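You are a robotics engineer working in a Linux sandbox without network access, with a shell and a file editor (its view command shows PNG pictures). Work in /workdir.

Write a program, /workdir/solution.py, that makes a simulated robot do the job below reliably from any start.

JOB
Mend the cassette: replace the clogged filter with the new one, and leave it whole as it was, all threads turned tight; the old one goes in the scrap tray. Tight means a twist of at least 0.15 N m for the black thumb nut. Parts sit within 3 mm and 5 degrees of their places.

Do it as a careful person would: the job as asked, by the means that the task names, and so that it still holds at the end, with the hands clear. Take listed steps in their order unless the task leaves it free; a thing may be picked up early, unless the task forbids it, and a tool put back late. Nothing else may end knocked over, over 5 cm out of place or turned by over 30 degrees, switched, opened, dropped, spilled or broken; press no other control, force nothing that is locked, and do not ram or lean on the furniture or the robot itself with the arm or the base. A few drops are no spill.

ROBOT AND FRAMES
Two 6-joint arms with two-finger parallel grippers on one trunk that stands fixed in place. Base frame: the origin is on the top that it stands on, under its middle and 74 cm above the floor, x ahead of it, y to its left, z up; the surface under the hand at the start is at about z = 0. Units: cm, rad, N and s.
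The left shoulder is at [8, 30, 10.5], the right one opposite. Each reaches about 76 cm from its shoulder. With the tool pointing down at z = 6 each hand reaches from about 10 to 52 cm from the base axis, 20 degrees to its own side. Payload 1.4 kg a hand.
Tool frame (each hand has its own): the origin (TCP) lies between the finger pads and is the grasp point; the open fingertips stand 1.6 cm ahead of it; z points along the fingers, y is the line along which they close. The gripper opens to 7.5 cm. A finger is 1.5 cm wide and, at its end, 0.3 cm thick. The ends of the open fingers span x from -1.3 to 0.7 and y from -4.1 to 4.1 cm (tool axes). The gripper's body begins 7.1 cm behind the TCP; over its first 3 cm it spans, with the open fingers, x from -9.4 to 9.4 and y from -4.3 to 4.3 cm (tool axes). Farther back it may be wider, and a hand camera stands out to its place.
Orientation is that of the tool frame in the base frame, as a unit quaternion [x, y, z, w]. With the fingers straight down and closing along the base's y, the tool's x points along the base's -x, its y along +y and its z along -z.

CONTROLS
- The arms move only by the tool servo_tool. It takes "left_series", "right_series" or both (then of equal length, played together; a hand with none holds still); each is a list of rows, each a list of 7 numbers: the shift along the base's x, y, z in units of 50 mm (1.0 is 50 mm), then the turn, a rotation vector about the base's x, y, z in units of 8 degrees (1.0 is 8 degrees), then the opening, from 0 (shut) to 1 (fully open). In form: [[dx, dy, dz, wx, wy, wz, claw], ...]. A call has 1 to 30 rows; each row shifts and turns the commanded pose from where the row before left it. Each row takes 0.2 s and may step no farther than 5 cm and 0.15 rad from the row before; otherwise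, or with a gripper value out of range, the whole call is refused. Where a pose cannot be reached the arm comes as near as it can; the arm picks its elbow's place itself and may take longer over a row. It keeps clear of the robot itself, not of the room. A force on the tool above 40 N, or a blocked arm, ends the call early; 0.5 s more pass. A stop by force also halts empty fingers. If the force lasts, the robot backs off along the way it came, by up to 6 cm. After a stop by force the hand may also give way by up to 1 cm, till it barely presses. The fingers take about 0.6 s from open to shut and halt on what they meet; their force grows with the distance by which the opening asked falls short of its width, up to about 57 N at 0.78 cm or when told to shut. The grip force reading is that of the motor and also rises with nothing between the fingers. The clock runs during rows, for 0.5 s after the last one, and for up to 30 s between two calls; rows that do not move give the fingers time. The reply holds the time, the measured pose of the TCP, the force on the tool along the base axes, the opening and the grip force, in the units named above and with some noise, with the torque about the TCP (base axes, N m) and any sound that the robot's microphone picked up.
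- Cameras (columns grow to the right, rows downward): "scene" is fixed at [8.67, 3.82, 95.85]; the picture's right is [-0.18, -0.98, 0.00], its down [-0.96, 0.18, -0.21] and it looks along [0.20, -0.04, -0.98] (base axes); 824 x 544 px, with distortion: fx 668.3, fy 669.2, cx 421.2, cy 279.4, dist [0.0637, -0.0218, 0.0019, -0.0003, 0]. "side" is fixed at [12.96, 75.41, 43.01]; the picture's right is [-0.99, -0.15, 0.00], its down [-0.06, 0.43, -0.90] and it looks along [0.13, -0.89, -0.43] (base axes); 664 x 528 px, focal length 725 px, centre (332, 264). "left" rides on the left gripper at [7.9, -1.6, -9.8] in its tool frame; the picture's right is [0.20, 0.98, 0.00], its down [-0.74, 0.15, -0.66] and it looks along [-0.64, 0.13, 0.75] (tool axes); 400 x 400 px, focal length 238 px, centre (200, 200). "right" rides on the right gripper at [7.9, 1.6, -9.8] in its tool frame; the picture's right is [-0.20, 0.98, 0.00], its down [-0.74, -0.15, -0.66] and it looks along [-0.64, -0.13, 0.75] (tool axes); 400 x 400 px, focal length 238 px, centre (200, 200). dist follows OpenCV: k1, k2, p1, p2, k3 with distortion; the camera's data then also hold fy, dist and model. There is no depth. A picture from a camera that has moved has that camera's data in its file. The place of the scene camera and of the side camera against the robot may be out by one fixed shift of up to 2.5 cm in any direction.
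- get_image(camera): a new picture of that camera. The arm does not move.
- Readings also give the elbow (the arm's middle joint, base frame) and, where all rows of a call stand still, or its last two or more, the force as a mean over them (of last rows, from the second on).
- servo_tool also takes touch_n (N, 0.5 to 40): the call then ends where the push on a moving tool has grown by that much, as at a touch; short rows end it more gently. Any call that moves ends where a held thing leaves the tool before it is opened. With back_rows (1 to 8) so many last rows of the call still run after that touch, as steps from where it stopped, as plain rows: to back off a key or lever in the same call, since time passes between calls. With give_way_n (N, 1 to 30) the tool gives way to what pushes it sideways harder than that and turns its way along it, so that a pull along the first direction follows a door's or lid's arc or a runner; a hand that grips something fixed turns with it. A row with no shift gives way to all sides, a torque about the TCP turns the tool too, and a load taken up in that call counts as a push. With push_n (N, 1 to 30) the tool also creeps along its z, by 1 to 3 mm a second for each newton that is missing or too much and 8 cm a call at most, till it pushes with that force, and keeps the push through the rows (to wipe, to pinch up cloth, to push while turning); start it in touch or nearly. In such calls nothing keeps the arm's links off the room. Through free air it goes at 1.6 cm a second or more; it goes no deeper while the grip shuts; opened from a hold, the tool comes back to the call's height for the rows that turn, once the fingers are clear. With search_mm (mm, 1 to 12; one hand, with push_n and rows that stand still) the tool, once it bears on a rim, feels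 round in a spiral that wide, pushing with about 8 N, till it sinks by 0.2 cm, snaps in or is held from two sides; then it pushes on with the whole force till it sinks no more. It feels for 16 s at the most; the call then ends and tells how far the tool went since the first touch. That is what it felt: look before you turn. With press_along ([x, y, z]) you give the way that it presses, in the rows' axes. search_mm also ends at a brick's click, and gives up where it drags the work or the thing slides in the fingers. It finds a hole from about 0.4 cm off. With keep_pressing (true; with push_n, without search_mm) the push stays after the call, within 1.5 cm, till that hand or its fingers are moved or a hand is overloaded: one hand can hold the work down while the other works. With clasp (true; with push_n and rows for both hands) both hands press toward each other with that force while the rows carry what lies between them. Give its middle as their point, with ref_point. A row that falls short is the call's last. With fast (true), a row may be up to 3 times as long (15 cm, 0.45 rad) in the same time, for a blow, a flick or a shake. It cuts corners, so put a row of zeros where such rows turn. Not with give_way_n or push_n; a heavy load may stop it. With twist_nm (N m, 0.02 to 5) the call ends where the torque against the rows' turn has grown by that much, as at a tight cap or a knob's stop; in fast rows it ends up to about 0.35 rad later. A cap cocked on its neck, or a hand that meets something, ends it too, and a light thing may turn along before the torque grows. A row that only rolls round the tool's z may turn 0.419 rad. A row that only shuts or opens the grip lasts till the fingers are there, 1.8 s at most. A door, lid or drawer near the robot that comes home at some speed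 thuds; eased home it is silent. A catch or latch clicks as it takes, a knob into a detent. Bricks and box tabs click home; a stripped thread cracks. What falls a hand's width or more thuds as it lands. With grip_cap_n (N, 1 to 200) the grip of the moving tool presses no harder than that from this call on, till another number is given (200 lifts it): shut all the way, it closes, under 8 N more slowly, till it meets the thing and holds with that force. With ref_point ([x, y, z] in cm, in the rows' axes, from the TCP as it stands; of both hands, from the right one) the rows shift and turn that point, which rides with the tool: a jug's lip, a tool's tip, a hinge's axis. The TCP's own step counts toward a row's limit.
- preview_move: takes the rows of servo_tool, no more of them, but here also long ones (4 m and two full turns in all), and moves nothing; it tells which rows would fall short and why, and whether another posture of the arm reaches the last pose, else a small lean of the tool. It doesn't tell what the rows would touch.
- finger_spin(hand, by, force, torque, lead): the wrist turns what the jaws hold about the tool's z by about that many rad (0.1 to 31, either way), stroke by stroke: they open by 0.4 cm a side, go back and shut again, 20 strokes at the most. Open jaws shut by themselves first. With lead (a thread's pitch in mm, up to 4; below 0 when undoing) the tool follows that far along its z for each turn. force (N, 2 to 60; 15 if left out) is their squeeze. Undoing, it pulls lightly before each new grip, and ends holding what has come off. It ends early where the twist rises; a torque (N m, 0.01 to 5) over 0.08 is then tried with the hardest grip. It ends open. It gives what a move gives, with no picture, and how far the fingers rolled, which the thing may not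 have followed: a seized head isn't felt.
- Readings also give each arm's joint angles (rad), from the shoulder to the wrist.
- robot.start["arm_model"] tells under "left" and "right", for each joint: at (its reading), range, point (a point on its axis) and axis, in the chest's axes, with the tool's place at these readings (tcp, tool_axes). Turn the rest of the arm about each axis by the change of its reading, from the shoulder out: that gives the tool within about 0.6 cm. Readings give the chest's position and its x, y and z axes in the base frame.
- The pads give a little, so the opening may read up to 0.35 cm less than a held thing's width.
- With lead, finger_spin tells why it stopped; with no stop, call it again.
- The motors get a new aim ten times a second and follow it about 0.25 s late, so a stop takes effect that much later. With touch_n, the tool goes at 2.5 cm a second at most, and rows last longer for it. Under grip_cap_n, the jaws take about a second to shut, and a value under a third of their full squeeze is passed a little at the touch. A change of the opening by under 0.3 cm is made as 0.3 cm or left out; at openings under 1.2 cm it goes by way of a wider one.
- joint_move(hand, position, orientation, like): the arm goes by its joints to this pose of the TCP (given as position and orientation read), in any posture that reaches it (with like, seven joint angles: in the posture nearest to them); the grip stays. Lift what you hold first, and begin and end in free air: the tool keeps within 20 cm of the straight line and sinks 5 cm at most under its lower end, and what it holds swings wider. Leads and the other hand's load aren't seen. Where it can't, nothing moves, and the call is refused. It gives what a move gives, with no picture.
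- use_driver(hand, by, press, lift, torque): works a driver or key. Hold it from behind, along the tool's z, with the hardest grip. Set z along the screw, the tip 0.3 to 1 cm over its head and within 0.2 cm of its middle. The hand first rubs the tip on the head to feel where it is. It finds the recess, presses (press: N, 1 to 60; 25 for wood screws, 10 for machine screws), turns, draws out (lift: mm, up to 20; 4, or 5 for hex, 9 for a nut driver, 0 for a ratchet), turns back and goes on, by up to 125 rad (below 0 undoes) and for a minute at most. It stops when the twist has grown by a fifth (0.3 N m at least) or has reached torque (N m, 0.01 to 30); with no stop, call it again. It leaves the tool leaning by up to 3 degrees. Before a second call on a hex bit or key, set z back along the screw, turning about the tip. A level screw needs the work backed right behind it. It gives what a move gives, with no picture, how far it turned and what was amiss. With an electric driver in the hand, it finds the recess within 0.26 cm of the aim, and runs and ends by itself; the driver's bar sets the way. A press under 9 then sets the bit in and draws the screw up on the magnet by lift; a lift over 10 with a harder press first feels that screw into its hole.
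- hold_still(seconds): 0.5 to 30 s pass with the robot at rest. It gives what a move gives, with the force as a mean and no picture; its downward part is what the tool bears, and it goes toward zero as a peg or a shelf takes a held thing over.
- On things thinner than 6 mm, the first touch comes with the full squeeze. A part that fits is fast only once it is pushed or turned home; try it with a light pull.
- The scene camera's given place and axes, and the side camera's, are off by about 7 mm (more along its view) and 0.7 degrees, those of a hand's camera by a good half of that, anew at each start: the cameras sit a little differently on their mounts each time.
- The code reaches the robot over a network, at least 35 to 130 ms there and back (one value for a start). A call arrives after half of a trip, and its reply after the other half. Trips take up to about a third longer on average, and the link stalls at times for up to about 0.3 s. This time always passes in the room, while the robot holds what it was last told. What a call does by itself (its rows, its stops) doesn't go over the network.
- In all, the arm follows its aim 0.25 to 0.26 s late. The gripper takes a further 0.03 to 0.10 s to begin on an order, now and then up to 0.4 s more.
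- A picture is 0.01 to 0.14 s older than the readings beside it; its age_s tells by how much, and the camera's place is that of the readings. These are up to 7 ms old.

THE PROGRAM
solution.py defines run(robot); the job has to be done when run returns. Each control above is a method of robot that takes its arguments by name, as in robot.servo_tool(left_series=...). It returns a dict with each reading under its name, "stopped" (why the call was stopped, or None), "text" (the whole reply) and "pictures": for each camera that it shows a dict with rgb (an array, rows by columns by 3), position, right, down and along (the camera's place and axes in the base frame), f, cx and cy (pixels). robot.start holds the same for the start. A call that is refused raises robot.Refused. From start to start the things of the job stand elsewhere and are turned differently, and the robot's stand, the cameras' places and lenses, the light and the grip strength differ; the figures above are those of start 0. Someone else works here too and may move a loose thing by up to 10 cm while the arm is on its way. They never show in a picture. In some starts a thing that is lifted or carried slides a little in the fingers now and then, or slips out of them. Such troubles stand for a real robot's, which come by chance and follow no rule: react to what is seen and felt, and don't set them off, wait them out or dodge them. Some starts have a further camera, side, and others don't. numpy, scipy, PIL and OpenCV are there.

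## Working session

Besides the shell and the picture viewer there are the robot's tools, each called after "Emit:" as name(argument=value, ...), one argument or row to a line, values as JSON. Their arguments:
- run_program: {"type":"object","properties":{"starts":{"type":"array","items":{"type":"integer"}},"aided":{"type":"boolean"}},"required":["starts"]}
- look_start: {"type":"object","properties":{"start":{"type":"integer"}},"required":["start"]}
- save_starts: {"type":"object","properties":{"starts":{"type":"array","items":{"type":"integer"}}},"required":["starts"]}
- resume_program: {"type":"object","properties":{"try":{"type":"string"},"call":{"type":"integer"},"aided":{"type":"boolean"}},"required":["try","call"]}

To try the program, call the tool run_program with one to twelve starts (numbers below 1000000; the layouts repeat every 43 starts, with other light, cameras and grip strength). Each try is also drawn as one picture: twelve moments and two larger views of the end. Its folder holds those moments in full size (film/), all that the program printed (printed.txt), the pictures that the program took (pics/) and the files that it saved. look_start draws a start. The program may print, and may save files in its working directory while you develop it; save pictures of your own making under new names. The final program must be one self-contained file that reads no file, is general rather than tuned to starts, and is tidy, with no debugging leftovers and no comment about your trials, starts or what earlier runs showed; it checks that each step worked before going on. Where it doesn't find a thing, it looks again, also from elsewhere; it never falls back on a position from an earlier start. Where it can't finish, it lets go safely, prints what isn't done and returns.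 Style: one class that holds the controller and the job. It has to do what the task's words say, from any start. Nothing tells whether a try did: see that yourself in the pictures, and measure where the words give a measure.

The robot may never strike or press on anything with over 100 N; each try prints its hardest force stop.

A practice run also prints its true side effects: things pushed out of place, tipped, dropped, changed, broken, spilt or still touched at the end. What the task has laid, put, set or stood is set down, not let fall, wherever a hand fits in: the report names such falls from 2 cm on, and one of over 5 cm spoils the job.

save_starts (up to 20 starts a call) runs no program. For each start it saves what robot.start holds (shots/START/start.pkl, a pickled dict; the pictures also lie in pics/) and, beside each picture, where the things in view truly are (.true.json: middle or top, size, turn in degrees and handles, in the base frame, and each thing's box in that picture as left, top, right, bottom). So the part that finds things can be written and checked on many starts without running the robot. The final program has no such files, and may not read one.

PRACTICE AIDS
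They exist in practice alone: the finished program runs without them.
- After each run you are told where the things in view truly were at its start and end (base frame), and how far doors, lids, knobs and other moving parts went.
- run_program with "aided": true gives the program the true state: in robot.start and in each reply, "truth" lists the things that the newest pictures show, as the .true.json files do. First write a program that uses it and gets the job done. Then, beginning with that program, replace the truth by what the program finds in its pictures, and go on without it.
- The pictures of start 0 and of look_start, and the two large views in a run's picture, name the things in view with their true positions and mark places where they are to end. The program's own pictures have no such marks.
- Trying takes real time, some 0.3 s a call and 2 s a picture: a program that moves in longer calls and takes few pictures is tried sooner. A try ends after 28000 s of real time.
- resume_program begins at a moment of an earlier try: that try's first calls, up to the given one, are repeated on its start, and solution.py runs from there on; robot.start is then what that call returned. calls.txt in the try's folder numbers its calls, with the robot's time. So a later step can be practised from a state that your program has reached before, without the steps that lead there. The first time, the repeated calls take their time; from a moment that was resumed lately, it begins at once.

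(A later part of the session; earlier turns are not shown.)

```bash
cd /workdir/v; cat 6plan.py 7hand.py
```

```text
    # ------------------------------------------------------------ room on the table

    def cassette(self):
        return flat(*self.state[self.stack[-1].slot])

    def stud(self, hand):
        """The place of the stud on a hand's side."""
        place = self.cassette()
        return apply(place, (STUD * SIDE[hand] * np.sign(place[1, 0]), 0, 0))[:2]

    def boxes(self, ignored=None):
        """The corners of the cassette and of the known things around it."""
        boxes = [apply(self.place_of(thing), corners(thing.shape.size)) for thing in self.loose if thing is not ignored]
        return boxes + ([] if ignored is self.stack[0] else [apply(self.cassette(), corners((22.8, 6, STUD_TOP)))])

    def footprints(self, boxes):
        covered = np.zeros(self.votes.shape, np.uint8)
        for box in boxes:
            cv2.fillConvexPoly(covered, cv2.convexHull(np.rint((box[:, :2] - (MAP_X[0], MAP_Y[0])) / CELL).astype(np.int32)), 1)
        return covered

    def colours(self, view):
        """The chroma of the map's cells where a view shows them well and no known thing is in the way."""
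        eye, hidden = self.eye(view.hand, view.q, view.slack), view.hidden.astype(np.uint8)
        for box in self.boxes():
            if (apply(inverse(eye), box)[:, 2] > 1).all():
                hide(hidden, view.picture, apply(inverse(eye), box))
        masked = SimpleNamespace(**{**vars(view), "hidden": cv2.dilate(hidden, np.ones((7, 7))) > 0})
        colours = self.ground(masked, chroma(view.rgb), 0, MAP_X, MAP_Y)
        colours[np.hypot(MAP_X - eye[0, 3], MAP_Y[:, None] - eye[1, 3]) > 1.6 * eye[2, 3]] = np.nan
        return colours

    def vote(self, view, weight=1, tolerance=1):
        """Enters into the map where a view shows bare table and where something else."""
        unlike = np.linalg.norm((self.colours(view) - self.arms[view.hand].table_colour) / (.09, .13), axis=2)
        self.votes += weight * (2 * (unlike < 1) - (unlike >= tolerance))

    def chart(self, views):
        """Maps the bare table, and from it how far to the side each arm may go."""
        self.votes = 1.0 * cv2.dilate(self.footprints(self.boxes()), np.ones((9, 9)))
        for hand, arm in self.arms.items():
            colours = np.vstack([self.colours(view).reshape(-1, 2) for view in views if view.hand == hand])
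            bluish = np.abs(colours[:, 1] - np.nanpercentile(colours[:, 1], 80)) < .1
            arm.table_colour = np.median(colours[bluish], axis=0)
        for view in views:
            self.vote(view)
        bare = MAP_Y[(self.votes > 0).sum(1) * CELL > 8]
        for hand, arm in self.arms.items():
            arm.bound = max(arm.bound, (bare * SIDE[hand]).max() - 1)

    def margins(self, places, size, ignored=None, kept=()):
        """How far a thing of this size would stay from all else and from the boxes kept free, at each row of x, y and yaw."""
        free = cv2.medianBlur((self.votes > 0).astype(np.uint8), 3) & ~self.footprints([*self.boxes(ignored), *kept])
        clearance = (cv2.distanceTransform(np.pad(free, 1), cv2.DIST_L2, 5)[1:-1, 1:-1] - .5) * CELL
        along, across = np.mgrid[-.5:.5:15j, -.5:.5:3j].reshape(2, -1) * np.reshape(size[:2], (2, 1))
        x, y, yaw = np.transpose(places)[..., None]
        columns = (x + along * np.cos(yaw) - across * np.sin(yaw) - MAP_X[0]) / CELL
        rows = (y + along * np.sin(yaw) + across * np.cos(yaw) - MAP_Y[0]) / CELL
        return map_coordinates(clearance, [rows, columns], order=1).min(1)

    def reaches(self, points):
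        """The distances of points from each arm's base."""
        return {hand: np.linalg.norm(points - arm.points[0, :2], axis=-1) for hand, arm in self.arms.items()}

    def carrier(self, thing):
        return next((hand for hand, arm in self.arms.items() if arm.held is thing), None)

    def grips(self, thing, hands, depth):
        """Yields ever less handy sets of hands with their poses in the thing's frame."""
        length, hand = thing.shape.size[0], self.carrier(thing)
        if hand:
            yield [(hand, inverse(self.arms[hand].grasp))]
        elif length < 5:
            for first, lean in ((0, 0), (.5, 0), (0, .25), (.5, .25)):
                yield [(hand, down(0, 0, depth + .5 * lean, turn) @ pose(turn=(0, pitch, 0)))
                       for hand, turn, pitch in product(hands, np.arange(first, 12) * np.pi / 6, {lean, -lean})]
        else:
            for shift, lean in ((0, 0), (0, .1), (.1, 0), (.1, .1), (.18, .1), (.28, .1), (.28, .25)):
                yield [(hand, down(x * length, 0, depth + .5 * lean, turn) @ pose(turn=(0, pitch, 0)))
                       for hand, turn, x, pitch in product(hands, (0, np.pi), {shift, -shift}, {lean, -lean})]

    def finger_clash(self, thing, goal):
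        """Over how many cells of the map the open fingers, which widen upward, would meet other things at this pose."""
        clash = 0
        for box in self.boxes(thing) if any(other is thing for other in self.loose) else ():
            height = box[:, 2].max() - goal[2, 3] + TIP
            fingers = corners((1.5 + .9 * height, thing.shape.size[1] + 2 + .3 * height, 0)) - (.45 * height, 0, 0)
            clash += (height > .1) * (self.footprints([box]) & self.footprints([apply(goal, fingers)])).sum()
        return clash

    def access(self, hand, goal):
        """The joints' room at a pose and just over it; below 0 if the hand cannot work there."""
        if abs(self.roll_for(hand, goal)) > 2 or self.reaches(goal[:2, 3])[hand] > 54:
            return -1.0
        room = self.room(hand, goal)
        return room if room < 0 else min(room, self.room(hand, raised(goal, 3)))

    def options(self, thing, hand, grip, sources, targets):
        """Yields the ways in which a hand with this grip can carry a thing to one of the targets."""
        at_source = min((self.access(hand, place @ grip) for place in sources), default=1)
        if at_source < .07 or sources and thing.tried.count((hand, grip.round(1).tolist())) > 1:
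            return
        clash = sum(self.finger_clash(thing, place @ grip) for place in sources)
        for target in targets:
            room, goals = min(at_source, self.access(hand, target @ grip)), [place @ grip for place in (*sources, target)]
            askew = thing.shape is NUT and target[2, 3] > 1 and grip[2, 2] > -.98
            if room > .07 and not askew:
                roll = max(abs(self.roll_for(hand, goal)) for goal in goals)
                reach = max(self.reaches(goal[:2, 3])[hand] for goal in goals)
                strain = max(reach - STEADY_REACH, 0)
                flaw = 3 * strain + clash
                yield SimpleNamespace(hand=hand, grip=grip, target=target, clash=clash, flaw=flaw,
                                      merit=min(room, .2) - reach / 150 - roll / 50 - flaw ** .5,
                                      strain=strain + max(abs(grip[0, 3]) - 2.5, 0))

    def plan(self, thing, targets, hands=HANDS, source=None, depth=None):
        """A hand and a grip that take a thing from where it lies to one of the targets, or None."""
        sources = [source] if source is not None else [] if self.carrier(thing) else [self.place_of(thing)]
        if depth is None:
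            depth = TIP + (.45 if thing.shape is FILTER else .25 * any(place[2, 3] > .3 for place in sources))
        awkward = None
        for grips in self.grips(thing, hands, depth):
            best = max((option for hand, grip in grips for option in self.options(thing, hand, grip, sources, targets)),
                       key=lambda option: option.merit, default=None)
            if best and not best.flaw:
                return best
            if best and (not awkward or best.flaw < awkward.flaw / 2):
                awkward = best
        return awkward

    def plan_drag(self, thing):
        """A hand, its pose with both fingertips on a thing, and the shift that takes the thing into the open."""
        size, boxes = thing.shape.size, self.boxes(thing)
        fixed = (self.votes <= 0) | self.footprints([apply(self.place_of(self.things["tray"]), corners(SHAPES["tray"].size))])
        burden = self.footprints(boxes) + self.footprints(boxes[-1:]) + 4.0 * fixed
        top = apply(self.place_of(thing), (0, 0, size[2]))
        place, choices = flat(*top[:2], self.state[thing.slot][2], top[2]), []
        for along, side in product((0, -5, 5), (-1, 1)):
            target = place @ pose((along, side * (5 + 3 * abs(self.place_of(thing)[2, 1])), 0))
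            cost = (burden * self.footprints([apply(target, corners(np.add(size, (0, 2, 0))))])).sum() / 30 + abs(along) / 10
            for hand, x, turn in product(HANDS, (0, -4, 4), (-np.pi / 2, np.pi / 2)):
                choices += [(option.merit - cost - abs(x) / 4, hand, place @ option.grip, (target - place)[:3, 3])
                            for option in self.options(thing, hand, down(x, 0, TIP, turn), [place], [target])]
        if not choices:
            raise Trouble(f"the hands cannot get at the {thing.name}")
        return max(choices, key=lambda choice: choice[0])[1:]

    def parking_place(self, thing, hands=HANDS, onward=(), least=1.2, kept=()):
        """A bare place to which one of the hands can carry a thing, and from which it can go onward; or None."""
        hand, size = self.carrier(thing), thing.shape.size
        now = self.tool(hand) @ self.arms[hand].grasp if hand else self.place_of(thing)
        here, hands = np.r_[now[:2, 3], yaw_of(now)], [hand] if hand else hands
        turns = np.arange(-7, 8) * np.pi / 15 if size[0] > 5 else np.zeros(1)
        places = np.array(list(product(np.arange(12, 39), np.arange(-60, 61), here[2] + turns)))
        reach = np.min([self.reaches(places[:, :2])[hand] for hand in hands], axis=0)
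        places, reach = (values[(17 < reach) & (reach < 39)] for values in (places, reach))
        margins = self.margins(places, size, thing, kept)
        long, way = size[0] > 5, np.linalg.norm(places[:, :2] - here[:2], axis=1)
        to_side = np.min([self.arms[side].bound - places[:, 1] * SIDE[side] for side in HANDS], axis=0)
        to_mast = np.hypot(*places[:, :2].T)
        cost = (np.maximum((4 if long else 5.5) - margins, 0) ** 2 + np.maximum(np.abs(reach - 28) - 7, 0)
                + np.maximum(19 - to_mast, 0) + .3 * np.maximum(18 - to_side, 0) + .5 * np.abs(places[:, 2] - here[2])
                + (.1 * way if long else .2 * np.abs(reach - 26) + .5 * np.maximum(22 - to_mast, 0)))
        cost[margins < least] = np.inf
        found, strain = None, np.inf
        for _ in range(60):
            if cost.min() == np.inf or strain < 1:
                break
            best = places[cost.argmin()]
            plans = [self.plan(thing, [flat(*best)], hands)]
            plans += [self.plan_empty_handed(thing, onward, flat(*best))] if onward and plans[0] else []
            if all(plans) and sum(plan.strain for plan in plans) < strain - 1.5:
                found, strain = flat(*best), sum(plan.strain for plan in plans)
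            cost[np.linalg.norm((places - best) * (1, 1, 5), axis=1) < 3] = np.inf
        return found

    def room_for_layers(self):
        """The boxes that the grille and the screen are going to take up on the table."""
        layer, kept = self.stack[-1], []
        for _ in range(2):
            place = self.parking_place(layer, kept=kept)
            kept += [] if place is None else [apply(place, corners(layer.shape.size))]
        return kept

    def plan_empty_handed(self, thing, targets, source):
        return self.plan(SimpleNamespace(**vars(thing)), targets, source=source)

    def way_is_clear(self, start, end):
        """Whether the cassette can slide straight from one x, y and yaw to another."""
        margins = self.margins(between(start, end, 25), (22.8, 6), self.stack[0])
        return margins.min() > min(1.0, margins[0] - .3, margins[-1] - .3)

    def work_place(self):
        """The x, y and yaw at which both hands get at the cassette with ease: where it is, if that will do."""
        grille = self.stack[-1]
        here = self.state[grille.slot].copy()
        places = np.vstack([here, np.mgrid[16:35, -14:15, .6:2.6:.1].reshape(3, -1).T])
        places[:, 2] = here[2] + wrap(places[:, 2] - here[2], np.pi)
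        along = np.c_[np.cos(places[:, 2]), np.sin(places[:, 2])] * np.sign(np.sin(places[:, 2:]))
        near, far = np.sort(list(self.reaches(places[:, :2]).values()), axis=0)
        excess = [12 * (np.abs(along[:, 0]) - .4), 2 * (3 - self.margins(places, (22.8, 6), self.stack[0])),
                  near - 36, .3 * (far - 39), far - 41, .5 * (24 - places[:, 0])]
        for hand in HANDS:
            studs = places[:, :2] + along * STUD * SIDE[hand]
            excess += [self.reaches(studs)[hand] - 34, 21 - self.reaches(studs)[hand], 21 - np.linalg.norm(studs, axis=1)]
        cost = (np.maximum(excess, 0) ** 2).sum(0) + .05 * np.linalg.norm((places - here) * (1, 1, 8), axis=1)
        cost[0] -= 5
        for i in np.argsort(cost)[:1500]:
            if i == 0 or self.way_is_clear(here, places[i]) and self.plan(grille, [flat(*places[i], grille.level)], depth=.3):
                return places[i]
        raise Trouble("there is no room to work on the cassette")

    # ------------------------------------------------------------ handling things

    def persist(self, step, *arguments, tries=10):
        """Does a step, and begins it again from a fresh look when it goes wrong."""
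        for left in reversed(range(tries)):
            try:
                if self.lost:
                    self.find_lost()
                return step(*arguments)
            except (Trouble, self.robot.Refused) as trouble:
                if not left:
                    raise
                print(f"Trying again: {trouble}.")
                self.withdraw()

    def withdraw(self):
        """Lets go of the cassette and lifts both hands clear of everything, as far as they can."""
        for hand, arm in self.arms.items():
            with suppress(Trouble, self.robot.Refused):
                if not arm.held and arm.gap < 7.5:
                    self.let_go(hand, self.reading[hand + "_finger_gap"])
                elif self.tool(hand)[2, 3] < CARRY - 1:
                    self.rise(hand, 2)

    def lose(self, hand):
        """Notes that the load has left the fingers."""
        arm = self.arms[hand]
        thing, arm.held = arm.held, None
        self.note_fall(thing, self.tool(hand) @ arm.grasp)
        raise Trouble(f"the {thing.name} slipped out of the {hand} hand")

    def note_fall(self, thing, place):
        thing.fallen, self.lost = True, thing
        self.lay(thing, flat(*place[:2, 3], yaw_of(place)), 3, .3)

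    def find_lost(self):
        """Finds what has left the fingers. A nut that has stayed on its stud counts as still in its thread."""
        thing = self.lost
        self.find(thing)
        for hand in HANDS:
            if thing is self.things[hand + " nut"] and self.place_of(thing)[2, 3] > 3:
                self.find(self.stack[-1])
                if np.linalg.norm(self.state[thing.slot][:2] - self.stud(hand)) < .6:
                    self.loose.remove(thing)
                    self.undone[hand], thing.fallen = THREAD - 5, False
        self.lost = None

    def lay(self, thing, place, cm=.3, rad=.02):
        """Notes that a thing now lies about on its own."""
        thing.level = place[2, 3]
        self.suppose(thing, place, cm, rad)
        self.loose = [other for other in self.loose if other is not thing] + [thing]

    def descend(self, hand, goal, step=.2):
        """Goes gently down to a pose. Returns how far above it the tool stays."""
        steps = 1 + int(np.linalg.norm(goal[:3, 3] - self.tool(hand)[:3, 3]) / step)
        self.wiggle(hand, list(np.linspace(self.arms[hand].q, self.line(hand, goal)[-1], steps + 1)[1:]))
        return self.tool(hand)[2, 3] - goal[2, 3]

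    def approach(self, hand, thing, aim):
        """Brings the open hand over the pose that aim() gives, and makes sure that the thing is still there."""
        self.set_gap(hand, 7.5)
        sure = self.arms[OTHER[hand]].clamping
        for _ in range(4):
            before = self.state[thing.slot].copy()
            self.travel(hand, self.overhead(hand, aim()))
            off = self.see(hand, thing)
            if sure if off is None else off < .8:
                return
            if off is None:
                self.find(thing, hand)
                sure = True
            if distance(self.state[thing.slot], before) > 3:
                thing.tried = []
                break
        raise Trouble(f"the {thing.name} was not where it had been")

    def grasp(self, hand, goal, width, force, above=1.5):
        """Comes down around something of this width and closes on it. Fingertips meant for the table feel for it."""
        stop = raised(goal, .3) if goal[2, 3] < TIP + .2 else goal
        self.set_gap(hand, max(width + 1.2, 4))
        self.move(hand, raised(goal, above + .5))
        self.settle(hand, raised(goal, above), .2)
        if self.descend(hand, stop, .4) < .3 and self.settle(hand, stop, .15) < .4:
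            if stop is not goal:
                self.descend(hand, at_height(goal, TIP - .25))
            if abs(self.set_gap(hand, 0, force) - width + .1) < .4:
                return
        self.let_go(hand, width)
        raise Trouble(f"the {hand} hand did not get its grip")

    def let_go(self, hand, width):
        """Opens the fingers a little and lifts them clear."""
        arm = self.arms[hand]
        if arm.clamping:
            self.suppose(self.stack[-1], self.cassette(), .3, .02)
        arm.held, arm.clamping, arm.lag = None, False, np.zeros(6)
        self.set_gap(hand, np.clip(width + 1, 4, 7.5))
        self.rise(hand, 2.2)
        self.set_gap(hand, 7.5)

    def drag_clear(self, thing):
        """Presses the fingertips on a thing and drags it sideways, then a little back from whatever it has pushed along."""
        hand, start, shift = self.plan_drag(thing)
        self.approach(hand, thing, lambda: start)
        self.set_gap(hand, 4.8)
        self.move(hand, raised(start, 1.5))
        self.descend(hand, raised(start, -.7), .4)
        lean, path = thing.shape.size[1] / 2 * abs(self.place_of(thing)[2, 1]), [self.arms[hand].q]
        for share in np.r_[0:1:18j, 1:.68:7j]:
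            path.append(self.joints_for(hand, raised(pose(share * shift) @ start, -.7 - lean * min(2 * share, 1)), path[-1]))
        self.wiggle(hand, path[1:])
        self.let_go(hand, 3.8)
        thing.fallen, thing.tried = True, []
        self.lay(thing, pose(.65 * shift) @ flat(*self.state[thing.slot]), 2, .2)
        self.find(thing, hand)
        swept = self.footprints([apply(self.place_of(thing), corners(np.add(thing.shape.size, 4)))])
        for other in [*self.loose[:-1], self.stack[-1]]:
            if (swept & self.footprints([apply(self.place_of(other), corners(other.shape.size))])).any():
                self.locate(hand, other)

    def hemmed_in(self, thing, plan):
        """Whether a long thing leans steeply or lies so close to others that the fingers have failed to get around it."""
        if thing.shape is NUT or thing not in self.loose:
            return False
        return abs(self.place_of(thing)[2, 1]) > .35 or len(thing.tried) > (0 if plan is None or plan.clash else 1)

    def take(self, thing, targets, hands=HANDS):
        """Takes a thing so that it can go to one of the targets, by way of the table if need be. Returns the plan."""
        if self.hemmed_in(thing, self.plan(thing, targets, hands)):
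            self.drag_clear(thing)
        plan = self.plan(thing, targets, hands)
        if plan is None or self.reaches((plan.target @ plan.grip)[:2, 3])[plan.hand] > STEADY_REACH + 4:
            self.park(thing, onward=targets)
            plan = self.plan(thing, targets, hands)
        if plan is None:
            raise Trouble(f"the {thing.name} cannot be brought to its place")
        hand, arm = plan.hand, self.arms[plan.hand]
        if arm.held is not thing:
            thing.tried.append((hand, plan.grip.round(1).tolist()))
            self.approach(hand, thing, lambda: self.place_of(thing) @ plan.grip)
            self.grasp(hand, self.place_of(thing) @ plan.grip, thing.shape.size[1], GRIP)
            thing.tried = []
            self.lift(hand, thing, plan.grip)
        return plan

    def lift(self, hand, thing, grip):
        """Lifts a gripped thing straight off the cassette or the table."""
        arm, place = self.arms[hand], self.place_of(thing)
        straight = STUD_TOP + .6 - place[2, 3] if place[2, 3] > 2 else 2.2
        if thing is self.stack[-1]:
            self.stack.pop()
            self.suppose(self.stack[-1], place, .3, .02)
        self.loose = [other for other in self.loose if other is not thing]
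        arm.held, arm.grasp, thing.fallen = thing, inverse(grip), False
        self.rise(hand, max(straight, 1.5))
        self.photograph(hand)

    def set_down(self, hand, place):
        arm = self.arms[hand]
        thing = arm.held
        self.travel(hand, self.overhead(hand, place @ inverse(arm.grasp)))
        self.photograph(hand)
        goal = place @ inverse(arm.grasp)
        self.move(hand, raised(goal, max(3.5 - place[2, 3], 1.5)))
        self.settle(hand, raised(goal, max(3.2 - place[2, 3], 1.2)), .25)
        if self.descend(hand, raised(goal, -.15), .4) > .6:
            self.votes[self.footprints([apply(place, corners(thing.shape.size) * .5)]) > 0] = -8
            self.move(hand, self.overhead(hand, goal))
            raise Trouble(f"something is under the {thing.name}")
        self.lay(thing, at_height(self.tool(hand) @ arm.grasp, place[2, 3]))
        self.let_go(hand, thing.shape.size[1])

    def park(self, thing, hands=HANDS, onward=()):
        """Lays a thing on a bare part of the table; where room is short, the screen goes on the grille."""
        grille = self.things["grille"]
        may_stack = thing.name == "screen" and grille in self.loose and not onward
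        kept = self.room_for_layers() if thing.shape is NUT else ()
        place = self.parking_place(thing, hands, onward, 2.4 if may_stack else 1.2, kept)
        if place is None and not may_stack:
            raise Trouble(f"there is no room to put the {thing.name} down")
        if place is None:
            hand = self.take(thing, [raised(self.place_of(grille), .8)]).hand
            self.locate(hand, grille)
            place = raised(self.place_of(grille), .8)
        else:
            hand = self.take(thing, [place], hands).hand
            for goal in islice(self.viewpoints(hand, place, thing.shape.size), 1):
                self.travel(hand, goal)
                self.vote(self.photograph(hand), 8, 1.8)
            if self.margins([[*place[:2, 3], yaw_of(place)]], thing.shape.size)[0] < .7:
                raise Trouble(f"the place meant for the {thing.name} is not free")
        self.set_down(hand, place)

    def stir(self, hand, goal, within):
        """Rubs the load round and round on what it rests on, until it sinks. Returns whether it did."""
        arm = self.arms[hand]
        for inner, outer in ((.05, .2), (.2, .35), (.35, .55)):
            path, q = [], arm.q
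            for i, radius in enumerate(np.linspace(inner, outer, 22)):
                q = self.joints_for(hand, pose((radius * np.cos(i * .6), radius * np.sin(i * .6), 0)) @ goal, q)
                path.append(q)
            self.wiggle(hand, path + [self.joints_for(hand, goal, q)])
            if self.sunk(hand, goal, within):
                return True
        return False

    def sunk(self, hand, goal, within):
        """Whether both ends of the load have come down as far as they would with the tool at the goal."""
        arm = self.arms[hand]
        meant = goal @ arm.grasp
        self.photograph(hand)
        ends = np.outer((-1, 1), (arm.held.shape.size[0] / 2 - 1.3, 0, 0))
        return (apply(self.tool(hand) @ arm.grasp, ends) - apply(meant, ends))[:, 2].max() < within

    def start_afresh(self, hand, complaint):
        """Puts the load down, so that the next attempt begins with a new grip."""
        thing = self.arms[hand].held
        self.park(thing)
        raise Trouble(f"the {thing.name} {complaint}")

    def guide_home(self, hand, seat, entry):
        """Lowers the load into a seat whose guides it meets at the height entry above it. Returns whether it went in."""
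        arm = self.arms[hand]
        self.travel(hand, raised(seat @ inverse(arm.grasp), entry + 1.2))
        self.photograph(hand)
        goal = seat @ inverse(arm.grasp)
        self.settle(hand, raised(goal, entry + .35), .08)
        for height, within in ((entry - .5, .25), (-.1, .5)):
            stop = raised(goal, height)
            self.descend(hand, stop)
            if not (self.sunk(hand, stop, within) or self.stir(hand, stop, within)):
                self.suppose(self.stack[-1], self.cassette(), .5, .03)
                self.move(hand, raised(goal, entry + 1.2), .5)
                return False
            goal = seat @ inverse(arm.grasp)
        return True

    def build_in(self, thing):
        """Puts the next layer into the cassette."""
        below, level = self.stack[-1], SEATS[thing.name]
        turns = [flat(0, 0, turn, level) for turn in ((0, np.pi) if "filter" in thing.name else (0,))]
        plan = self.take(thing, [self.cassette() @ turn for turn in turns])
        turn = min(turns, key=lambda turn: np.abs(self.cassette() @ turn - plan.target).sum())
        if not self.locate(plan.hand, below, 2):
            self.find(below)
        entry = (SEATS["screen"] if "filter" in thing.name else STUD_TOP) - level
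        if not self.guide_home(plan.hand, self.cassette() @ turn, entry):
            self.start_afresh(plan.hand, "did not go home")
        self.let_go(plan.hand, thing.shape.size[1])
        thing.level = level
        self.suppose(thing, self.cassette(), .25, .015)
        self.stack.append(thing)

    def in_tray(self, thing):
        """Whether a thing is seen to lie inside the tray."""
        tray = self.things["tray"]
        self.find(tray)
        if not thing.fallen:
            return False
        self.find(thing)
        points = apply(inverse(self.place_of(tray)) @ self.place_of(thing), corners(thing.shape.size)[::2])
        return (np.abs(points) < (10.75, 5, 2)).all()

    def discard(self, thing):
        tray = self.things["tray"]

        def targets():
            return [self.place_of(tray) @ flat(0, 0, turn, .4) for turn in (0, np.pi)]

        if self.carrier(thing) or not self.in_tray(thing):
            self.locate(self.take(thing, targets()).hand, tray)
            plan = self.take(thing, targets())
            self.set_down(plan.hand, plan.target)
            thing.fallen = True
            self.suppose(thing, self.place_of(thing), .5, .03)
            if not self.in_tray(thing):
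                raise Trouble(f"the {thing.name} does not lie in the tray")

    def shift_cassette(self, end):
        """Slides the cassette to an x, y and yaw, just skimming the table."""
        grille = self.stack[-1]
        plan = self.plan(grille, [flat(*end, grille.level)], depth=.3)
        if plan is None:
            raise Trouble("the cassette cannot be moved")
        hand, arm = plan.hand, self.arms[plan.hand]
        self.approach(hand, grille, lambda: self.place_of(grille) @ plan.grip)
        start = self.state[grille.slot].copy()
        self.home = start if self.home is None else self.home
        self.grasp(hand, self.place_of(grille) @ plan.grip, 5.6, 40, 2.4)
        path = [arm.q]
        for place in between(start, end, 3 + int(distance(end, start) / .7)):
            path.append(self.joints_for(hand, flat(*place, grille.level + .4) @ plan.grip, path[-1]))
            if path[-1] is None:
                path.pop()
                break
        self.follow(hand, path[1:])
        self.descend(hand, at_height(self.tool(hand), grille.level + plan.grip[2, 3] - .1))
        self.suppose(grille, self.tool(hand) @ inverse(plan.grip), .6, .05)
        self.let_go(hand, 5.6)
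        self.find(grille, hand)
        if distance(self.state[grille.slot], end) > 1.5:
            raise Trouble("the cassette did not get to its place")
```

```bash
cd /workdir/v; cat 8nuts.py 9job.py
```

```text
    # ------------------------------------------------------------ the thumb nuts

    def at_stud(self, hand, roll, z=NUT_GRIP):
        """The hand's pose at the stud on its side; the roll counts from the arm's own direction."""
        x, y = self.stud(hand)
        bearing = np.arctan2(y - self.arms[hand].points[0, 1], x - self.arms[hand].points[0, 0])
        return down(x, y, z, bearing + roll)

    def roll_at_stud(self, hand):
        return wrap(yaw_of(self.tool(hand)) - yaw_of(self.at_stud(hand, 0)))

    def arc(self, hand, start, end, z, step=.14):
        """Joint angles that turn the hand about its stud, as far as they can."""
        path, limits = [self.arms[hand].q], self.arms[hand].limits
        for roll in np.linspace(start, end, 2 + int(abs(end - start) / step))[1:]:
            q = self.joints_for(hand, self.at_stud(hand, roll, z + (roll - start) * PITCH / (2 * np.pi)), path[-1])
            if q is None or min((q - limits[:, 0]).min(), (limits[:, 1] - q).min()) < .05:
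                break
            path.append(q)
        return path[1:]

    def stroke_range(self, hand):
        """The least and the greatest roll to which the hand can turn where it now is, at its stud."""
        now, z, rolls = self.roll_at_stud(hand), self.tool(hand)[2, 3], []
        for way in (-1, 1):
            path = self.arc(hand, now, now + way * 3.9, z)
            free = self.passable(hand, path) if path else 0
            clear = [self.room(hand, self.tool(hand, q)) > 0 for q in path[:free]] + [False]
            rolls.append(now + way * 3.9 / 28 * (clear.index(False) - (free < len(path))))
        if rolls[1] - rolls[0] < 1:
            raise Trouble(f"the {hand} hand has no room to turn its nut")
        return rolls

    def width_at_stud(self, hand):
        return .6 if self.undone[hand] is None else 2.6

    def nut_grip(self, hand):
        """The height of the TCP at the nut on a hand's side."""
        return NUT_GRIP + np.clip(self.undone[hand] or 0, 0, THREAD) * PITCH / (2 * np.pi)

    def across(self, hand, turn=0.0):
        """A roll at which the hand faces across the cassette, turned outward by so much, or the nearest that has room."""
        x, y = self.stud("left") - self.stud("right")
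        best = wrap(np.arctan2(-x, y) + turn * SIDE[hand] - yaw_of(-self.at_stud(hand, 0)))
        for roll in sorted(np.arange(-1.8, 1.85, .1), key=lambda roll: abs(roll - best)):
            if all(self.room(hand, self.at_stud(hand, roll, z)) > .08 for z in (NUT_GRIP, CARRY)):
                return roll
        raise Trouble(f"the {hand} hand cannot reach the cassette")

    def clamp(self, hand):
        """Holds the cassette still by the nut or the bare stud on a hand's side."""
        arm = self.arms[hand]
        if not arm.clamping:
            roll = self.across(hand, .5)
            self.approach(hand, self.stack[-1], lambda: self.at_stud(hand, roll))
            self.grasp(hand, self.at_stud(hand, roll), self.width_at_stud(hand), 10)
            arm.clamping, arm.lag = True, np.zeros(6)
            self.suppose(self.stack[-1], self.cassette(), .2, .015)

    def unclamp(self):
        for hand, arm in self.arms.items():
            if arm.clamping:
                self.let_go(hand, self.width_at_stud(hand))

    def grip_nut(self, hand, force):
        """Takes hold of the nut on a hand's side while the other hand holds the cassette. Returns the range of a stroke."""
        self.clamp(OTHER[hand])
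        roll = self.across(hand)
        self.approach(hand, self.stack[-1], lambda: self.at_stud(hand, roll))
        self.grasp(hand, self.at_stud(hand, roll, self.nut_grip(hand)), 2.6, force)
        return self.stroke_range(hand)

    def check_nut(self, hand):
        """Makes sure that the shut fingers have the nut on their side squarely between them."""
        if abs(self.reading[hand + "_finger_gap"] - 2.5) > .4:
            self.let_go(hand, 2.6)
            if self.undone[hand] > THREAD - 5:
                self.undone[hand] = None
                self.note_fall(self.things[hand + " nut"], flat(*self.stud(hand), 0))
            raise Trouble(f"the {hand} hand lost hold of its nut")

    def turn_to(self, hand, roll, **options):
        """Turns the hand about its stud, and with it the nut if the fingers are shut."""
        start, shut = self.roll_at_stud(hand), not self.arms[hand].gap
        path = self.arc(hand, start, roll, self.nut_grip(hand), .28 if shut else .42)
        if path:
            self.follow(hand, path, **options)
        if shut:
            self.check_nut(hand)
            self.undone[hand] += self.roll_at_stud(hand) - start

    def grip_anew(self, hand, roll, force):
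        self.set_gap(hand, 4.2)
        self.turn_to(hand, roll, fast=True)
        self.set_gap(hand, 0, force)
        self.check_nut(hand)

    def unscrew(self, hand):
        """Takes off the nut on a hand's side, and ends holding it.

        A nut that is let go of just past the thread's end drops back in and binds, and then it has to be pulled, not turned.
        So one stroke ends short of that place, and the strokes near it feel for the twist.
        """
        arm, nut = self.arms[hand], self.things[hand + " nut"]
        low, high = self.grip_nut(hand, 200 if self.undone[hand] < 1 else 30)
        for _ in range(60):
            near_end = self.undone[hand] > THREAD - 11
            self.turn_to(hand, high, **{"twist_nm": .2} if near_end else {"fast": True})
            if self.undone[hand] > THREAD + 3 or near_end and self.reading["stopped"]:
                break
            left = THREAD + (4 if self.undone[hand] > THREAD - 4 else -2.7) - self.undone[hand]
            self.grip_anew(hand, max(low, high - left), 30)
        self.set_gap(hand, 4.2)
        self.turn_to(hand, self.across(hand), fast=True)
        seat = self.at_stud(hand, self.roll_at_stud(hand), self.nut_grip(hand))
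        self.settle(hand, seat, .1)
        self.set_gap(hand, 0, GRIP)
        self.check_nut(hand)
        arm.held, arm.grasp, self.undone[hand] = nut, inverse(down(0, 0, NUT_GRIP - SEATS["nut"], 0)), None
        self.move(hand, raised(seat, 1.5), .4)
        if self.came_along(hand, self.tool(hand)[2, 3] - seat[2, 3]):
            arm.held, self.undone[hand] = None, THREAD - 10
            self.descend(hand, seat)
            self.let_go(hand, 2.6)
            raise Trouble(f"the {nut.name} has not come off")

    def came_along(self, hand, height):
        """Whether the cassette's end has come up with the hand."""
        grille, view = self.stack[-1], self.photograph(hand)
        place, end = self.place_of(grille), np.sign(apply(inverse(self.cassette()), self.tool(hand)[:3, 3])[0])
        matches = []
        for lift in (0, height):
            guess, _, spread = self.expect(view, grille, raised(place, lift / 2) @ pose(turn=(0, -end * lift / 2 / STUD, 0)))
            fit = self.fit(view, grille, guess, spread + np.diag([.2, .2, .1, .01, .005, .01]) ** 2)
            matches.append(fit.share - .003 * fit.surprise)
        return matches[1] > max(matches[0], .6)

    def take_off_nut(self, hand):
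        if self.undone[hand] is not None:
            self.make_ready()
            self.unscrew(hand)
        self.unclamp()
        self.park(self.things[hand + " nut"], [hand])

    def feel_nut(self, hand, seat):
        """Rests the held nut off centre on the stud's tip. That tells how far along the camera's line of sight it sits."""
        arm = self.arms[hand]
        touch = at_height(seat, STUD_TOP) @ inverse(arm.grasp) @ pose((0, .5, 0))
        self.move(hand, raised(touch, 1.2))
        self.settle(hand, raised(touch, .8), .12)
        lower = self.descend(hand, raised(touch, -.6)) - .6
        self.move(hand, raised(touch, 1.2))
        if not -.4 < lower < .7:
            self.start_afresh(hand, "sits badly in the hand")
        sight = apply(arm.grasp, (0, 0, .9)) - arm.camera[:3, 3]
        arm.grasp = pose(sight * lower / sight[2]) @ arm.grasp

    def start_nut(self, hand):
        """Puts the nut of a hand's side on its stud and turns it into the thread."""
        arm, nut, grille = self.arms[hand], self.things[hand + " nut"], self.stack[-1]
        level = SEATS["nut"] + THREAD * PITCH / (2 * np.pi)
        self.take(nut, [flat(*self.stud(hand), turn, level) for turn in np.arange(12) * np.pi / 6], [hand])
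        if not self.locate(hand, grille, 2):
            self.find(grille)
        roll = self.across(hand)
        self.travel(hand, self.at_stud(hand, roll, CARRY))
        self.see(hand, grille)
        turn = yaw_of(self.at_stud(hand, roll)) - yaw_of(inverse(arm.grasp))
        self.feel_nut(hand, flat(*self.stud(hand), turn))
        for offset in ((0, 0), (.12, 0), (-.06, .1), (-.06, -.1)):
            self.see(hand, grille)
            if self.guide_home(hand, flat(*self.stud(hand) + offset, turn, level), STUD_TOP - level):
                break
        else:
            self.start_afresh(hand, "did not go onto its stud")
        arm.held, self.undone[hand] = None, THREAD
        self.turn_to(hand, max(roll - 1.5, -1.9), twist_nm=.2)
        self.let_go(hand, 2.6)
        self.suppose(grille, self.cassette(), .3, .02)

    def twist(self, hand):
        """The torque with which the nut resists being tightened, with some of the wrist's friction."""
        return self.reading[hand + "_wrist_torque"][2]

    def tighten(self, hand, low):
        """Turns the nut on in small steps until it is tight. Returns whether it is."""
        twists = []
        self.grip_anew(hand, max(low + 1.6, 0), 200)
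        for _ in range(12):
            self.turn_to(hand, self.roll_at_stud(hand) - .12)
            twists.append(self.twist(hand))
            if min(twists[-2:]) > TIGHT and len(twists) > 1 or twists[-1] > TIGHT + .12:
                return True
        return np.median(twists[-5:]) > TIGHT - .1

    def screw_on(self, hand):
        """Puts on the nut of a hand's side, runs it down and tightens it."""
        self.make_ready()
        if self.undone[hand] is None:
            self.start_nut(hand)
        low, high = self.grip_nut(hand, 30)
        while self.undone[hand] > -15:
            self.turn_to(hand, low, fast=self.undone[hand] > 10, twist_nm=.2)
            if (self.reading["stopped"] or self.twist(hand) > .25) and self.tighten(hand, low):
                break
            self.grip_anew(hand, high, 30)
        self.let_go(hand, 2.6)
        if not -15 < self.undone[hand] < 8:
            self.undone[hand] = max(self.undone[hand], 0)
            self.unscrew(hand)
            raise Trouble(f"the {hand} nut did not run down its thread")
        self.undone[hand] = 0.0
        self.unclamp()

    # ------------------------------------------------------------ the job

    def get_to_know_the_table(self):
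        grille = self.stack[-1]
        if not self.search(grille, self.survey()):
            raise Trouble("the cassette cannot be found")
        for hand in self.nearer_hands(grille):
            self.locate(hand, grille, 3)
        self.anchor(grille)
        views = list(self.survey())
        self.chart(views)
        for thing in (self.things["new filter"], self.things["tray"]):
            if not (self.search(thing, views) or self.search(thing, self.survey())):
                raise Trouble(f"the {thing.name} cannot be found")
            self.lay(thing, self.place_of(thing))
            views += [self.photograph(hand) for hand, arm in self.arms.items() if not arm.resting]
        self.chart(views)

    def make_ready(self):
        """Brings the cassette to where both hands get at it, unless it is there already."""
        grille = self.stack[-1]
        if self.bench is not None and distance(self.state[grille.slot], self.bench) < 3:
            return
        self.find(grille)
        place = self.work_place()
        if not np.allclose(place, self.state[grille.slot]):
            self.shift_cassette(place)
        for hand in HANDS:
            self.locate(hand, grille, 3)
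        self.bench = self.state[grille.slot].copy()
        self.home = self.bench if self.home is None else self.home

    def put_cassette_back(self):
        grille = self.stack[-1]
        self.find(grille)
        if distance(self.state[grille.slot], self.home) > 1.5:
            if not self.way_is_clear(self.state[grille.slot], self.home):
                self.chart(list(self.survey()))
                raise Trouble("the way back is not clear")
            self.shift_cassette(self.home)

    def stand_back(self):
        """Sets down what is still in the hands and takes them out of the way."""
        self.withdraw()
        for hand, arm in self.arms.items():
            with suppress(Trouble, self.robot.Refused):
                if arm.held:
                    self.persist(self.park, arm.held, tries=3)
            with suppress(Trouble, self.robot.Refused):
                if arm.held:
                    self.rest(hand)
                    self.follow(hand, self.line(hand, at_height(self.tool(hand), TIP), .4), touch_n=15)
                    self.let_go(hand, arm.held.shape.size[1])
                    arm.resting = False
        for hand in HANDS:
            with suppress(Trouble, self.robot.Refused):
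                self.rest(hand)

    def steps(self):
        things = self.things
        return [("find the cassette, the new filter and the tray", self.get_to_know_the_table),
                ("bring the cassette between the hands", self.make_ready),
                *((f"take off the {hand} nut", self.take_off_nut, hand) for hand in HANDS),
                *((f"take off the {name}", self.park, things[name]) for name in ("grille", "screen")),
                ("put the clogged filter in the scrap tray", self.discard, things["clogged filter"]),
                *((f"put in the {name}", self.build_in, things[name]) for name in ("new filter", "screen", "grille")),
                *((f"tighten the {hand} nut", self.screw_on, hand) for hand in HANDS),
                ("put the cassette back in its place", self.put_cassette_back)]

    def do(self):
        steps = self.steps()
        try:
            while steps:
                self.persist(*steps[0][1:])
                print(f"Done: {steps.pop(0)[0]}.")
        except (Trouble, self.robot.Refused) as trouble:
            print(f"Giving up: {trouble}. Not done: {'; '.join(step[0] for step in steps)}.")
        self.stand_back()


def run(robot):
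    CassetteJob(robot).do()
```

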